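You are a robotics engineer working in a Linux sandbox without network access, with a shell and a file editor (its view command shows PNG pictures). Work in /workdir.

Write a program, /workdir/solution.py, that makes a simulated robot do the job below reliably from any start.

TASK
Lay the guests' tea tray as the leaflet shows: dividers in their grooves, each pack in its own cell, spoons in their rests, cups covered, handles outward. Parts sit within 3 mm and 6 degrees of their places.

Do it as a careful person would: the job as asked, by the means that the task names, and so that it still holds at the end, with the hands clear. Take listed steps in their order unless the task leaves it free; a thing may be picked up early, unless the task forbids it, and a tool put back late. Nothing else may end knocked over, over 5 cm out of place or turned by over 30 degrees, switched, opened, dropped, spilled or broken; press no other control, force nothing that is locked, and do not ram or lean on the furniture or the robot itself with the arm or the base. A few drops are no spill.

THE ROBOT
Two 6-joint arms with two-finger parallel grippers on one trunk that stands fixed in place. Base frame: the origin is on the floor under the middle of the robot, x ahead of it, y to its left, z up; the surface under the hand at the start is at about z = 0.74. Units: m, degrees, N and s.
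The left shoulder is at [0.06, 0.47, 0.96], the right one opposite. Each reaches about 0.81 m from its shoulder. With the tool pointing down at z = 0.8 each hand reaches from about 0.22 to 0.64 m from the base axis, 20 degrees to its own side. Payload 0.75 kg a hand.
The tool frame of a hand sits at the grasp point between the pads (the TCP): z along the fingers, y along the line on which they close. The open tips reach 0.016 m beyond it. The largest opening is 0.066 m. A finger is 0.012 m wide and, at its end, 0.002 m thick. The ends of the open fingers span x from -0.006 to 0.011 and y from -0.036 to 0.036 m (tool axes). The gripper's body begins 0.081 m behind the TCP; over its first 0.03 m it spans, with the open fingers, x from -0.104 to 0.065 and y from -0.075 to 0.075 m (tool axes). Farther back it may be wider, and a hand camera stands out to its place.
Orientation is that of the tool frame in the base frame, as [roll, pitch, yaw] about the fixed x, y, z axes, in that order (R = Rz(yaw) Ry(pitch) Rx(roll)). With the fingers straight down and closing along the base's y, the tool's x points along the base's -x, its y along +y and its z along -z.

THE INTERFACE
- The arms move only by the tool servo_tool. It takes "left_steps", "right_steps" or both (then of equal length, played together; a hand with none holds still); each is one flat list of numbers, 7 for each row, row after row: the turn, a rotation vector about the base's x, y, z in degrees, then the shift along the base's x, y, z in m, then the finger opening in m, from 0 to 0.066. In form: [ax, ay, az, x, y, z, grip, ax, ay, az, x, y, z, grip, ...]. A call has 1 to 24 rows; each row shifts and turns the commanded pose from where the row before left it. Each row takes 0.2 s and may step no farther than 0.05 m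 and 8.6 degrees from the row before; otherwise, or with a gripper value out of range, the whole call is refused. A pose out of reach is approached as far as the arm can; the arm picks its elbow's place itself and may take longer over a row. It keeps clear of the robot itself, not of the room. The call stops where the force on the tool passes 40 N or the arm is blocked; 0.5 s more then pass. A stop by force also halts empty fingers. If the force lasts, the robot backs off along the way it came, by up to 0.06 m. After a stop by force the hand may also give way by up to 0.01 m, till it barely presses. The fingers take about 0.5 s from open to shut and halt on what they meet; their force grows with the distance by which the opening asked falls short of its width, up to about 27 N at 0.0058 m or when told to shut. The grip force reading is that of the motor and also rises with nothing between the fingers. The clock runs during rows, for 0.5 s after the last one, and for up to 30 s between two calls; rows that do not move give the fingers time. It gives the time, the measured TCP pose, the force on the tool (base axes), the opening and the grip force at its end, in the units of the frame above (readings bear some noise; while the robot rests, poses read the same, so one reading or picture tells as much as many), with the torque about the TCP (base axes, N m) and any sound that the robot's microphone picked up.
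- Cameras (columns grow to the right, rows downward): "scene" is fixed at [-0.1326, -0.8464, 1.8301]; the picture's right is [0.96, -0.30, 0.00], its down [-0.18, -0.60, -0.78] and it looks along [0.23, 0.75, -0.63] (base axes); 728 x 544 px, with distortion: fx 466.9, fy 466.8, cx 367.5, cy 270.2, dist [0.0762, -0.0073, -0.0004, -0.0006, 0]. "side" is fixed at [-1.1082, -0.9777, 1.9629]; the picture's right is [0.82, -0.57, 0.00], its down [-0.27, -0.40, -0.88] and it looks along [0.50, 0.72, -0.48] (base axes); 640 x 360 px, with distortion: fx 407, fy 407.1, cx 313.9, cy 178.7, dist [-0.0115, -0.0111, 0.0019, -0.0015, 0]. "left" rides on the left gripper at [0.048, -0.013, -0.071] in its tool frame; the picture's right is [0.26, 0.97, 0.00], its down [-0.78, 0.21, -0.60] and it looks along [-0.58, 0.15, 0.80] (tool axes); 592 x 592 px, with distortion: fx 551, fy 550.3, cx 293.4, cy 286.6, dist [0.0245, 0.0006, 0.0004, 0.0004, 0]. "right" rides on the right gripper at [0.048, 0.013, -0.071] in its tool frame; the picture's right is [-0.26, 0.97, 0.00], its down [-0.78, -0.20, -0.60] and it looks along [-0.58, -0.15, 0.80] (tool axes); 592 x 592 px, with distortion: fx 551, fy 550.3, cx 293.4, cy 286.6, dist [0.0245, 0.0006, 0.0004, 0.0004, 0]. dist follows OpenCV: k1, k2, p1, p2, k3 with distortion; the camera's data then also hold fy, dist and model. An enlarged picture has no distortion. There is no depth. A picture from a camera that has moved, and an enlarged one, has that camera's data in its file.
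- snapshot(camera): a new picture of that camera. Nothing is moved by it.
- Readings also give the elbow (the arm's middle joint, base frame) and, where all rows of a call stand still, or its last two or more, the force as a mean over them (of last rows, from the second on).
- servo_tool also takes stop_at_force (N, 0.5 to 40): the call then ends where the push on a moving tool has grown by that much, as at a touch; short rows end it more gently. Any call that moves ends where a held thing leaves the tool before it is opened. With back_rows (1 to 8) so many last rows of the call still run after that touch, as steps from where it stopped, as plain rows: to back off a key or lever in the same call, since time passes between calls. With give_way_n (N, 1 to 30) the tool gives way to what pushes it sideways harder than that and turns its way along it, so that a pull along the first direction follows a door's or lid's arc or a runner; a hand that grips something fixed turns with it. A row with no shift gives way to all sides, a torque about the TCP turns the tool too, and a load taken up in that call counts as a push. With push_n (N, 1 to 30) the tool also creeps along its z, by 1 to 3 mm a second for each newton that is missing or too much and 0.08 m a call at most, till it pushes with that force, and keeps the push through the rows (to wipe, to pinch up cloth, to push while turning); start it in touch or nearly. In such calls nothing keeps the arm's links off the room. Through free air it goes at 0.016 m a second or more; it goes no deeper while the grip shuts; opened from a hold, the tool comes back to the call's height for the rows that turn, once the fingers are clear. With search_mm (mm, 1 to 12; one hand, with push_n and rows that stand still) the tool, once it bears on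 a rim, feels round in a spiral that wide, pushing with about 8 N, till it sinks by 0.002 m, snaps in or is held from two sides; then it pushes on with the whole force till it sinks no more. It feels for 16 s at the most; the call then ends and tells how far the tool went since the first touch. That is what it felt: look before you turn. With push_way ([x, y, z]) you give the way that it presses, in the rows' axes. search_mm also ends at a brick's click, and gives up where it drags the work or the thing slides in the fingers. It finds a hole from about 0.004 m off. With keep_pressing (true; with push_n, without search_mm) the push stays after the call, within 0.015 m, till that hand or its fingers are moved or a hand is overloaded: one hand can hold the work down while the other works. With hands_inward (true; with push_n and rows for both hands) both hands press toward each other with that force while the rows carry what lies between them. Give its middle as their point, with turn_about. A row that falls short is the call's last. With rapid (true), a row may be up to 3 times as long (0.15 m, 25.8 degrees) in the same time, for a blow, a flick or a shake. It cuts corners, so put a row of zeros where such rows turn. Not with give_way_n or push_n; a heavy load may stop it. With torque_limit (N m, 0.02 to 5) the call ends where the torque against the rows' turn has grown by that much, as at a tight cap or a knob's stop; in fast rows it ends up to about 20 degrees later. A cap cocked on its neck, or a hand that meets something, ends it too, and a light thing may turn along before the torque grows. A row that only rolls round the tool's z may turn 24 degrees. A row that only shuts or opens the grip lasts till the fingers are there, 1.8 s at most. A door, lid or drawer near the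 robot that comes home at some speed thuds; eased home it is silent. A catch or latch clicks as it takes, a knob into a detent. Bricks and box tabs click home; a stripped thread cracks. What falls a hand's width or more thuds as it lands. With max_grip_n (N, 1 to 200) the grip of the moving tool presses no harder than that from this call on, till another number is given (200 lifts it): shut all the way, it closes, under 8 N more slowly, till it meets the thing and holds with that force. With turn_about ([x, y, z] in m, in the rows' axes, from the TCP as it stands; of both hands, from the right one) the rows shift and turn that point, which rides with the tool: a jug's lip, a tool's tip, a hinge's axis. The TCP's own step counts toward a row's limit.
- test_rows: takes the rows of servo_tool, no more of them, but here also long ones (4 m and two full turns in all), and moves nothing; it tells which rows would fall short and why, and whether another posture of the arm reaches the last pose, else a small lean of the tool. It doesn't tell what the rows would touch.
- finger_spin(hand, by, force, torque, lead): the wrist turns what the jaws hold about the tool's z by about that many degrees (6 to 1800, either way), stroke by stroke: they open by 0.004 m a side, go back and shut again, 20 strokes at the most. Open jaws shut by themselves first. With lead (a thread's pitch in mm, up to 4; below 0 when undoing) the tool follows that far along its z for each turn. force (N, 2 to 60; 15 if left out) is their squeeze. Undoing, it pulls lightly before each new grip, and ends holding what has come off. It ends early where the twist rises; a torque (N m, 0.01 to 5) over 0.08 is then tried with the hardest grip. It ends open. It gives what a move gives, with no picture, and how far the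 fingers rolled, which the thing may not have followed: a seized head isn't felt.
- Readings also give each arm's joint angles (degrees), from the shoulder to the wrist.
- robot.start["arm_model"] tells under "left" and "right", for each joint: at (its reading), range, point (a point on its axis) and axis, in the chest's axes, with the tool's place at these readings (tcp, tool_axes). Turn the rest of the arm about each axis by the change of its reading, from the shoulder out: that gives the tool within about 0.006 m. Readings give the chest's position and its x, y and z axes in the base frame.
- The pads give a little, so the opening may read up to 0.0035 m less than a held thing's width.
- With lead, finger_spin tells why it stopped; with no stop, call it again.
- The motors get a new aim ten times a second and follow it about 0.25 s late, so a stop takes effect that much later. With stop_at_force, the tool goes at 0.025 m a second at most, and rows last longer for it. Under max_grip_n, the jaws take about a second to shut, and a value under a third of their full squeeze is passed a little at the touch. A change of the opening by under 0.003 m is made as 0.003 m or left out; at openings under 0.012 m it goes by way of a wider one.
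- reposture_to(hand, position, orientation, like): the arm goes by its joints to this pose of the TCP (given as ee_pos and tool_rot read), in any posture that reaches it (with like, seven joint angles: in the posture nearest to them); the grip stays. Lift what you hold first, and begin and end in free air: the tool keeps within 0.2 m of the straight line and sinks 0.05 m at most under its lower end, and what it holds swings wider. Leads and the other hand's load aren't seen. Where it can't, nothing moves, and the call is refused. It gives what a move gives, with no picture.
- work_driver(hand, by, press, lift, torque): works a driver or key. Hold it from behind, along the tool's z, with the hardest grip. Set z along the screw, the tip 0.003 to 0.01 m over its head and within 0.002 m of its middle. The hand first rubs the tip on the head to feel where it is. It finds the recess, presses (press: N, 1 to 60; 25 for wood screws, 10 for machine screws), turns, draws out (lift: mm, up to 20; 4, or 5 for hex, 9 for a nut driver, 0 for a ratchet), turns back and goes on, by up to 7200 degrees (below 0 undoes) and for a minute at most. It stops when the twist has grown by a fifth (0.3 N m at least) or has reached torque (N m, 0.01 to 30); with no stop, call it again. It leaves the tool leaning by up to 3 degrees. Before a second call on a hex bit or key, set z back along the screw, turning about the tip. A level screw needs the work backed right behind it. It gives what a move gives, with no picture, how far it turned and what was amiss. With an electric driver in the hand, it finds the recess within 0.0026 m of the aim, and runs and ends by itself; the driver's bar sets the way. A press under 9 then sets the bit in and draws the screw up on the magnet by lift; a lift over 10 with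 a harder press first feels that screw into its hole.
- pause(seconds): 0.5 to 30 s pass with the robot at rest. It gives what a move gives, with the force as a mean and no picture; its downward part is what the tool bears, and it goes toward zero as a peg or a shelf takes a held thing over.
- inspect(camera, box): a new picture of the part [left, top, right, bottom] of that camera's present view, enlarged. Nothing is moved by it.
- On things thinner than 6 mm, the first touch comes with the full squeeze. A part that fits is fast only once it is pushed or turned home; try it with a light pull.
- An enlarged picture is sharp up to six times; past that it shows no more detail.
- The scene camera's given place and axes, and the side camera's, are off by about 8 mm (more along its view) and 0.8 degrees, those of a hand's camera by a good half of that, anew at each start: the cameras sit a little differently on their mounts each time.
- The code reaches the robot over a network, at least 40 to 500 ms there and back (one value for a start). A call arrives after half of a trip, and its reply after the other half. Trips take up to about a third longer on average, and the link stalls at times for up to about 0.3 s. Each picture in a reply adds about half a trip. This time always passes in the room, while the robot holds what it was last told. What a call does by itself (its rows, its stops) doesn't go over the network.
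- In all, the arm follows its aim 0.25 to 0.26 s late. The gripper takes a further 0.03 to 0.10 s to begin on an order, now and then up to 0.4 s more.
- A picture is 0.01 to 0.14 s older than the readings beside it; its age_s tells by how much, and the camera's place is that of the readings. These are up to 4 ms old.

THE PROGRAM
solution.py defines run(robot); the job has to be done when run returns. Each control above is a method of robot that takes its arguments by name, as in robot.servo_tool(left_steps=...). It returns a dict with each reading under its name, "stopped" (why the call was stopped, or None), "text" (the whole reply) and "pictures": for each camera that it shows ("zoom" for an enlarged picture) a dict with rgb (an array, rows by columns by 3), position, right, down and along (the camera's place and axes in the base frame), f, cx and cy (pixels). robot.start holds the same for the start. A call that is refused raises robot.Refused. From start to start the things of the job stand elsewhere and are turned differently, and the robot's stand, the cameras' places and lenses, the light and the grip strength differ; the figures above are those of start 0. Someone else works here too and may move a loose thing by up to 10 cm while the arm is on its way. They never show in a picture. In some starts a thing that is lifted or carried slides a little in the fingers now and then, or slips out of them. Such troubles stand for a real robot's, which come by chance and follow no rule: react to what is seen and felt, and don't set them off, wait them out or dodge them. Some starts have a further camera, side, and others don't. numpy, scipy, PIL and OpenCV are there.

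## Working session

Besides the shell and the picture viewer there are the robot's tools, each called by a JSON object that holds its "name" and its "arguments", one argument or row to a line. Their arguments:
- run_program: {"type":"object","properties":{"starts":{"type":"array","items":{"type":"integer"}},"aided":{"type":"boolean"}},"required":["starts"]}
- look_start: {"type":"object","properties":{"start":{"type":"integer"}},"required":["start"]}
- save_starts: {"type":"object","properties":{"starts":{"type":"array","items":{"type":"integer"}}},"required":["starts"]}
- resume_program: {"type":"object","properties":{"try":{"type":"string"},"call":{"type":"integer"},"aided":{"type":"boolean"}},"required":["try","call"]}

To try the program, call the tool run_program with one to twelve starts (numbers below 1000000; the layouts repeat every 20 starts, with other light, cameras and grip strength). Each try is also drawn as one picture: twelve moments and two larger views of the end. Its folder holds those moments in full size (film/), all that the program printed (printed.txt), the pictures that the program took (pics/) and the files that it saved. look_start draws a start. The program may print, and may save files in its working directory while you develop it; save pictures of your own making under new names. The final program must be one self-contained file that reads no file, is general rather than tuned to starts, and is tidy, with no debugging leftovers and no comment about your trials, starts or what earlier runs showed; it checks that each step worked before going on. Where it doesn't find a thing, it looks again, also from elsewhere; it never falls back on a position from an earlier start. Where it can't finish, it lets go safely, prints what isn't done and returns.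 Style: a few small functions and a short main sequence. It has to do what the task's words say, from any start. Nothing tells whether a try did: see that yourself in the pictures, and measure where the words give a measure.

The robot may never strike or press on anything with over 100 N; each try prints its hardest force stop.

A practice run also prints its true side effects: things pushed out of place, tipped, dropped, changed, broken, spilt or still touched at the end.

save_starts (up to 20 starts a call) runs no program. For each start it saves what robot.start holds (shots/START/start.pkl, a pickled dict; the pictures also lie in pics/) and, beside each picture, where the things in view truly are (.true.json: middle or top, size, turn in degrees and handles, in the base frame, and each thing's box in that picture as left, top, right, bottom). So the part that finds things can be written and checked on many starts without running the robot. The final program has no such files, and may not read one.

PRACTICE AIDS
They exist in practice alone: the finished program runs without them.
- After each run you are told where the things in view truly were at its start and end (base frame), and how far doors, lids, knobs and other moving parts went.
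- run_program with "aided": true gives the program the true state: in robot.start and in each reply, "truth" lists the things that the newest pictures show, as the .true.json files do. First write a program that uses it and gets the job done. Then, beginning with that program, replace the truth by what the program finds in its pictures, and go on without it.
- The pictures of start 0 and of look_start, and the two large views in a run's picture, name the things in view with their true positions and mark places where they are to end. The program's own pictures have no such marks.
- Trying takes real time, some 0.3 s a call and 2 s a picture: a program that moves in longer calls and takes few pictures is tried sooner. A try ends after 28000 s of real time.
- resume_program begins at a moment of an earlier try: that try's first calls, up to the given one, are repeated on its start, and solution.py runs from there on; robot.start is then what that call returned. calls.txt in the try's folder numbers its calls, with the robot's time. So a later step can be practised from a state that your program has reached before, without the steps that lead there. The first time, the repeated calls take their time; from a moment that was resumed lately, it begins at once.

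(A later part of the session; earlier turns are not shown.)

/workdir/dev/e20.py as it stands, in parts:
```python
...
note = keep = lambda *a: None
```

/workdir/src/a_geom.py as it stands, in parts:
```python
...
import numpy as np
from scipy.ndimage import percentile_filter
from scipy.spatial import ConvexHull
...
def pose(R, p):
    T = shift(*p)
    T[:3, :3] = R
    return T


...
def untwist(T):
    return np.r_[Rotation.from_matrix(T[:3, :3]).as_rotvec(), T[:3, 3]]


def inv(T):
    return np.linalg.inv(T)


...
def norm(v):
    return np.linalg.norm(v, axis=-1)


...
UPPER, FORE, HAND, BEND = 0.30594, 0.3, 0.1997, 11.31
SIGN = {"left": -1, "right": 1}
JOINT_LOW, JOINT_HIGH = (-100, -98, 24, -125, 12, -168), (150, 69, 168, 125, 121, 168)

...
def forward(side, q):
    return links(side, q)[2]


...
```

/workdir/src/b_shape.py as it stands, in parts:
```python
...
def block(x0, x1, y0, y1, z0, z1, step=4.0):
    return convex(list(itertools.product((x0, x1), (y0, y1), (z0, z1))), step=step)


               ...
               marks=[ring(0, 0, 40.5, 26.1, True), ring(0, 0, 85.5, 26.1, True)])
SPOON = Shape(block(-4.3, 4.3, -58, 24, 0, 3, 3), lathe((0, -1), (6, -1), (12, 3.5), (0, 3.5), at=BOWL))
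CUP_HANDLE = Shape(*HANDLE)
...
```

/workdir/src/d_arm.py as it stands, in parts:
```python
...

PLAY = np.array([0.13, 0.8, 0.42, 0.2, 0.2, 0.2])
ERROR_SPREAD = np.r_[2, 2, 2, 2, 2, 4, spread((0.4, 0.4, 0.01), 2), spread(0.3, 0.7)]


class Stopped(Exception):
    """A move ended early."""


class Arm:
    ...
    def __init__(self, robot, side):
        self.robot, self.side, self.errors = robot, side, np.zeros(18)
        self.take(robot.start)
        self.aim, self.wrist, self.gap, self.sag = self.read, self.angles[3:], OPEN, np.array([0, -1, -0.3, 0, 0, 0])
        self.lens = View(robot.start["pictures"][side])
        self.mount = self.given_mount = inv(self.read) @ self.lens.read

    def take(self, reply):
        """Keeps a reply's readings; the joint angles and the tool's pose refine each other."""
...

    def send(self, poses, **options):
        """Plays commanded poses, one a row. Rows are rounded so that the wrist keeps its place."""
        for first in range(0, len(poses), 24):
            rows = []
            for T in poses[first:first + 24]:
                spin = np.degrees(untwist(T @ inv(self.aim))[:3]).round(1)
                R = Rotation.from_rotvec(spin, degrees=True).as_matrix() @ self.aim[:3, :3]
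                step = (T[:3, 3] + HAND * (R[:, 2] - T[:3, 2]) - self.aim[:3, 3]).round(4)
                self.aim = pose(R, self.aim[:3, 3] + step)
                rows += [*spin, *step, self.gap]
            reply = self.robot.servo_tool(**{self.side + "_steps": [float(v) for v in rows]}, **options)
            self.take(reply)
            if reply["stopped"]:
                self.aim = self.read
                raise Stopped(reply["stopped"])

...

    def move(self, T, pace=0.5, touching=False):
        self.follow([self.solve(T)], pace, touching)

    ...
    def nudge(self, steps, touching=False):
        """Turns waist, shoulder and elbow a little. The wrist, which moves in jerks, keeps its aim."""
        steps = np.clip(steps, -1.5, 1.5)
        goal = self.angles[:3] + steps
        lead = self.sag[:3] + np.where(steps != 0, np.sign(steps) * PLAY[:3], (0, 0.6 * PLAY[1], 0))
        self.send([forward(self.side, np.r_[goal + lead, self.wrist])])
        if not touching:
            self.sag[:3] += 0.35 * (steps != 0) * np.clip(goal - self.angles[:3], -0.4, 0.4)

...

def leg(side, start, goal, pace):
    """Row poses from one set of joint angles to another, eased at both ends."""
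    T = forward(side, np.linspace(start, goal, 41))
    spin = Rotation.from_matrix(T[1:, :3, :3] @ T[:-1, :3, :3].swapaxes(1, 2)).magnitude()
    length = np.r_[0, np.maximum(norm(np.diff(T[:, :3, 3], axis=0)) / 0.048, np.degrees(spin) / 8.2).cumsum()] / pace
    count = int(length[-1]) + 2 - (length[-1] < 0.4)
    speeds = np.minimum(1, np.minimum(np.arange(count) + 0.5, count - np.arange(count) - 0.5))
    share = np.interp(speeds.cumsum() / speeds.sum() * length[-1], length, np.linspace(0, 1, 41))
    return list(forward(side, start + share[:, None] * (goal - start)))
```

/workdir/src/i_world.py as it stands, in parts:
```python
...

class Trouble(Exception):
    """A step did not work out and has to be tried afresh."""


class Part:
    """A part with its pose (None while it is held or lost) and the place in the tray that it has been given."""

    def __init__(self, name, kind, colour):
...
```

```bash
cd /workdir && cp -r src tmp/src_022 && python - <<'E'
import re
def sub(f,a,b,n=1):
    s=open(f).read(); assert a in s,(f,a); open(f,'w').write(s.replace(a,b,n))
# ---- kinematics
sub('src/a_geom.py',"JOINT_LOW, JOINT_HIGH = (-100, -98, 24, -125, 12, -168), (150, 69, 168, 125, 121, 168)",
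"JOINT_LOW, JOINT_HIGH = (-100, -98, 24, -125, 12, -168), (150, 69, 152, 125, 121, 168)")
# ---- arm
f='src/d_arm.py'
sub(f,'''PLAY = np.array([0.13, 0.8, 0.42, 0.2, 0.2, 0.2])
''','''PLAY, SAG = np.array([0.13, 0.8, 0.42, 0.2, 0.2, 0.2]), np.array([0, -1, -0.3, 0, 0, 0])
''')
sub(f,'''class Stopped(Exception):
    """A move ended early."""
''','''class Trouble(Exception):
    """A step did not work out. What stands round the given poses has to be looked at anew."""

    def __init__(self, text, *poses):
        super().__init__(text)
        self.poses = poses
''')
sub(f,"OPEN, np.array([0, -1, -0.3, 0, 0, 0])","OPEN, SAG")
s=open(f).read()
a=s.index('    def send(self'); b=s.index('    def move(self')
s=s[:a]+'''    def row(self, T):
        """The row that takes the commanded pose toward T, rounded so that the wrist keeps its place; and whether it arrives."""
        spin = np.degrees(untwist(T @ inv(self.aim))[:3])
        share = min(1, 8.45 / (norm(spin) + 1e-9), 0.0495 / (norm((T - self.aim)[:3, 3]) + 1e-9))
        spin = (share * spin).round(1)
        R = Rotation.from_rotvec(spin, degrees=True).as_matrix() @ self.aim[:3, :3]
        step = (share * (T - self.aim)[:3, 3] + (share == 1) * HAND * (R[:, 2] - T[:3, 2])).round(4)
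        self.aim = pose(R, self.aim[:3, 3] + step)
        return [float(v) for v in (*spin, *step, self.gap)], share == 1

    def send(self, poses, **options):
        """Plays commanded poses, one a row."""
        while poses:
            rows = []
            while poses and len(rows) < 24 * 7:
                row, arrives = self.row(poses[0])
                rows, poses = rows + row, poses[arrives:]
            reply = self.robot.servo_tool(**{self.side + "_steps": rows}, **options)
            self.take(reply)
            if reply["stopped"]:
                self.aim = self.read
                raise Trouble(reply["stopped"], self.tool)
            if "out of reach" in reply["text"]:
                note("SHORT", [line for line in reply["text"].splitlines() if "out of reach" in line])  #D
                self.aim = forward(self.side, self.angles + SAG)

    def follow(self, legs, pace=1.0, touching=False):
        """Goes along legs of motor angles, taking up each joint's play. In free air it also learns the sag."""
        poses, way = [], [self.angles]
        for waypoints in legs:
            way = np.vstack([way[-1], waypoints])
            steps = np.diff(way, axis=0)
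            leads = self.sag + PLAY * np.sign(steps) * (abs(steps) > 0.05)
            aims = np.minimum(way + np.vstack([leads[0], leads]), np.add(JOINT_HIGH, (5, 0.9, 5, 5, 4, 5)))
            poses, self.wrist = poses + eased(self.side, aims, pace), aims[-1, 3:]
        self.send(poses)
        if not touching:
            self.learn((0.3, 0.8, 0.6, 0.2, 0.2, 0.2) * (abs(steps[-1]) > PLAY) * np.clip(way[-1] - self.angles, -1.5, 1.5))

    def learn(self, change):
        self.sag = np.clip(self.sag + change, SAG - 1.6, SAG + 1.2)

'''+s[b:]
s=s.replace("            self.sag[:3] += 0.35 * (steps != 0) * np.clip(goal - self.angles[:3], -0.4, 0.4)","            self.learn(np.r_[0.35 * (steps != 0) * np.clip(goal - self.angles[:3], -0.4, 0.4), 0, 0, 0])")
a=s.index('def leg(')
s=s[:a]+'''def eased(side, way, pace):
    """Row poses along a line of joint angles, slow at both ends."""
    way = interp1d(np.linspace(0, 1, len(way)), way, axis=0)
    T = forward(side, way(np.linspace(0, 1, 70)))
    spin = Rotation.from_matrix(T[1:, :3, :3] @ T[:-1, :3, :3].swapaxes(1, 2)).magnitude()
    length = np.r_[0, np.maximum(norm(np.diff(T[:, :3, 3], axis=0)) / 0.048, np.degrees(spin) / 8.2).cumsum()] / pace
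    count = int(length[-1]) + 2 - (length[-1] < 0.4)
    speeds = np.minimum(1, np.minimum(np.arange(count) + 0.5, count - np.arange(count) - 0.5))
    return list(forward(side, way(np.interp(np.r_[0, speeds.cumsum()] / speeds.sum() * length[-1], length, np.linspace(0, 1, 70)))))
'''
open(f,'w').write(s)
sub('src/a_geom.py','from scipy.ndimage import percentile_filter','from scipy.interpolate import interp1d\nfrom scipy.ndimage import percentile_filter')
sub('src/b_shape.py','block(-4.3, 4.3, -58','block(-4.6, 4.6, -58')
E
cat src/f_calibrate.py | sed -n 1,112p
```

```text
# ---------------------------------------------------------------- calibration

AREA = (0.2, 0.76), (-0.56, 0.72)
STAGES = ((12, 8, 5, 3, 2), spread(2, 10)), ((6, 4, 2, 1), spread(1, 4)), ((2, 1, 1), spread(0.5, 2))


def calibrate_camera(arm, views):
    """Finds the camera's seat from the fingers' outline, and its colour cast from the table."""
    still = copy.copy(views[0])
    still.rgb = np.minimum(np.sort([view.rgb for view in views], 0)[-2], 110)
    still.pose, still.blind = arm.given_mount, 0 * still.blind
    fits = [fit(fingers(66), shift(*start), [still], (12, 8, 5, 3, 2, 1, 1), spread(0.4, 5))
            for start in itertools.product((-6 * MM, 0, 6 * MM), repeat=3)]
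    arm.mount = inv(max(fits, key=lambda f: f[1])[0]) @ arm.given_mount
    arm.lens.pose = arm.mount
    arm.lens.mask(fingers(66), np.eye(4), 1 * MM)
    tints = []
    for view in views:
        view.pose, view.blind = arm.camera(view), arm.lens.blind
        pixels = view.project(grid((0.3, 0.7), (-0.5, 0.6), 0.01, TABLE))
        u, v = pixels[view.shows(pixels)].astype(int).T
        tints.append(cv2.blur(view.rgb, (5, 5))[v, u] + 1.0)
    tints = np.vstack(tints)
    tints = tints[tints[:, 1] > 30] / tints[tints[:, 1] > 30, 1:2]
    arm.cast = np.float32(np.median(tints[tints[:, 0] < np.percentile(tints[:, 0], 35)], 0) / (0.83, 1, 0.84))


def align_views(arms, views):
    """Rough joint offsets: those with which all views show the wood in the same places."""
    points = grid(*AREA, 0.012, TABLE + 0.014)

    def disagreement(x, woods):
        values = []
        for view, wood in zip(views, woods):
            view.arm.errors[:6] = x.reshape(-1, 6)[arms.index(view.arm)]
            view.pose = view.arm.camera(view)
            values.append(cv2.remap(wood, np.float32(view.project(points) / 2), None, cv2.INTER_LINEAR))
        wood, seen = np.moveaxis(values, -1, 0)
        mean = wood.sum(0) / (seen.sum(0) + 1e-3)
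        return np.r_[(wood - mean * seen).ravel(), x / np.tile(ERROR_SPREAD[:6], 2)]

    x = np.zeros(12)
    for blur in (12, 5):
        woods = []
        for view in views:
            seen = np.pad(view.blind[16:-16:2, 16:-16:2] == 0, 8)
            woods.append(cv2.GaussianBlur(np.float32(np.dstack([view.coloured("wood") & seen, seen])), (0, 0), blur))
        for _ in range(5):
            r = disagreement(x, woods)
            J = np.array([disagreement(x + 0.2 * e, woods) - r for e in np.eye(12)]).T / 0.2
            x = x - np.linalg.solve(J.T @ J, J.T @ r)
    disagreement(x, woods)


def find_slab(views, shape, ys, yaws, taken=()):
    """The pose on the table at which a wooden slab best covers the wood, and the table lies round it."""
    step, points = 0.005, grid(*AREA, 0.005, TABLE + 0.014)
    evidence = np.float32(votes(views, "wood", points) - votes(views, "table", points))
    for other, T in taken:
        evidence[other.depth(moved(inv(T), points - (0, 0, 0.01)).reshape(-1, 3)).reshape(evidence.shape) > 0] = -0.3
    best = []
    for yaw in yaws:
        local = moved(turn("z", -yaw), grid((-0.25, 0.251), (-0.25, 0.251), step))[..., :2]
        outside = (abs(local) - shape.corners[:, :2].max(0)).max(-1)
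        template = np.float32(np.clip(-outside / step, -1, 1) * np.where(abs(outside) < 0.02, 1, 0.3 * (outside < 0)))
        match = cv2.filter2D(evidence, -1, template, borderType=cv2.BORDER_CONSTANT)
        match[(points[..., 1] < ys[0]) | (points[..., 1] > ys[1])] = -np.inf
        best.append((match.max(), yaw, *points.reshape(-1, 3)[match.argmax(), :2]))
    _, yaw, x, y = max(best)
    return shift(x, y, TABLE) @ turn("z", yaw)


def find_fixtures(views):
    """Rough poses of the tray, the board with the rack and the board with the spoons."""
    T = find_slab(views, TRAY, (-0.15, 0.27), range(0, 180, 3))
    found = [(TRAY, max(T, T @ turn("z", 180), key=lambda T: sum(fit(TRAY, T, [view], *STAGES[0])[1] for view in views)))]
    for shape, ys in ((RACK_BOARD, (0.2, 0.7)), (SPOON_BOARD, (-0.55, -0.05))):
        found.append((shape, find_slab(views, shape, ys, range(-135, -45, 3), found)))
    return found


def bundle(arms, views, fixtures, reaches, freedom):
    """Fits the fixtures in each view, then the arms' errors and the fixtures' poses to all these fits."""
    sightings = []
    for view, (k, (shape, T)) in itertools.product(views, enumerate(fixtures)):
        seen, score, information = fit(shape, T, [view], reaches, freedom)
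        if score > 0.2:
            doubt = inv(information - np.diag(0.99 * freedom ** -2.0)) * 4 + np.diag(spread(0.1, 0.4) ** 2)
            sightings.append((views.index(view), k, inv(seen) @ view.pose, np.linalg.cholesky(inv(doubt)).T))

    def state(x):
        for arm, errors in zip(arms, x[:36].reshape(2, 18)):
            arm.errors = errors * ERROR_SPREAD
        for view in views:
            view.pose = view.arm.camera(view)
        return [(shape, shift(dx / 100, dy / 100) @ T @ turn("z", yaw)) for (shape, T), (dx, dy, yaw) in zip(fixtures, x[36:].reshape(-1, 3))]

    def misfit(x):
        poses = state(x)
        return np.array([root @ untwist(back @ inv(views[i].pose) @ poses[k][1]) for i, k, back, root in sightings])

    x = np.r_[np.ravel([arm.errors / ERROR_SPREAD for arm in arms]), np.zeros(3 * len(fixtures))]
    prior = np.diag(np.where(np.arange(len(x)) < 36, 1, 0.01))
    r = misfit(x)
    J = np.stack([misfit(x + 0.01 * e) - r for e in np.eye(len(x))], -1) / 0.01
    for scale in (100, 30, 10, 5, 3, 3, 3):
        weighted = J / (1 + (norm(r) / scale) ** 2)[:, None, None]
        x = x - np.linalg.solve(np.einsum("nij,nik->jk", weighted, J) + prior, np.einsum("nij,ni->j", weighted, r) + prior @ x)
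        r = misfit(x)
    return state(x), norm(r)
```

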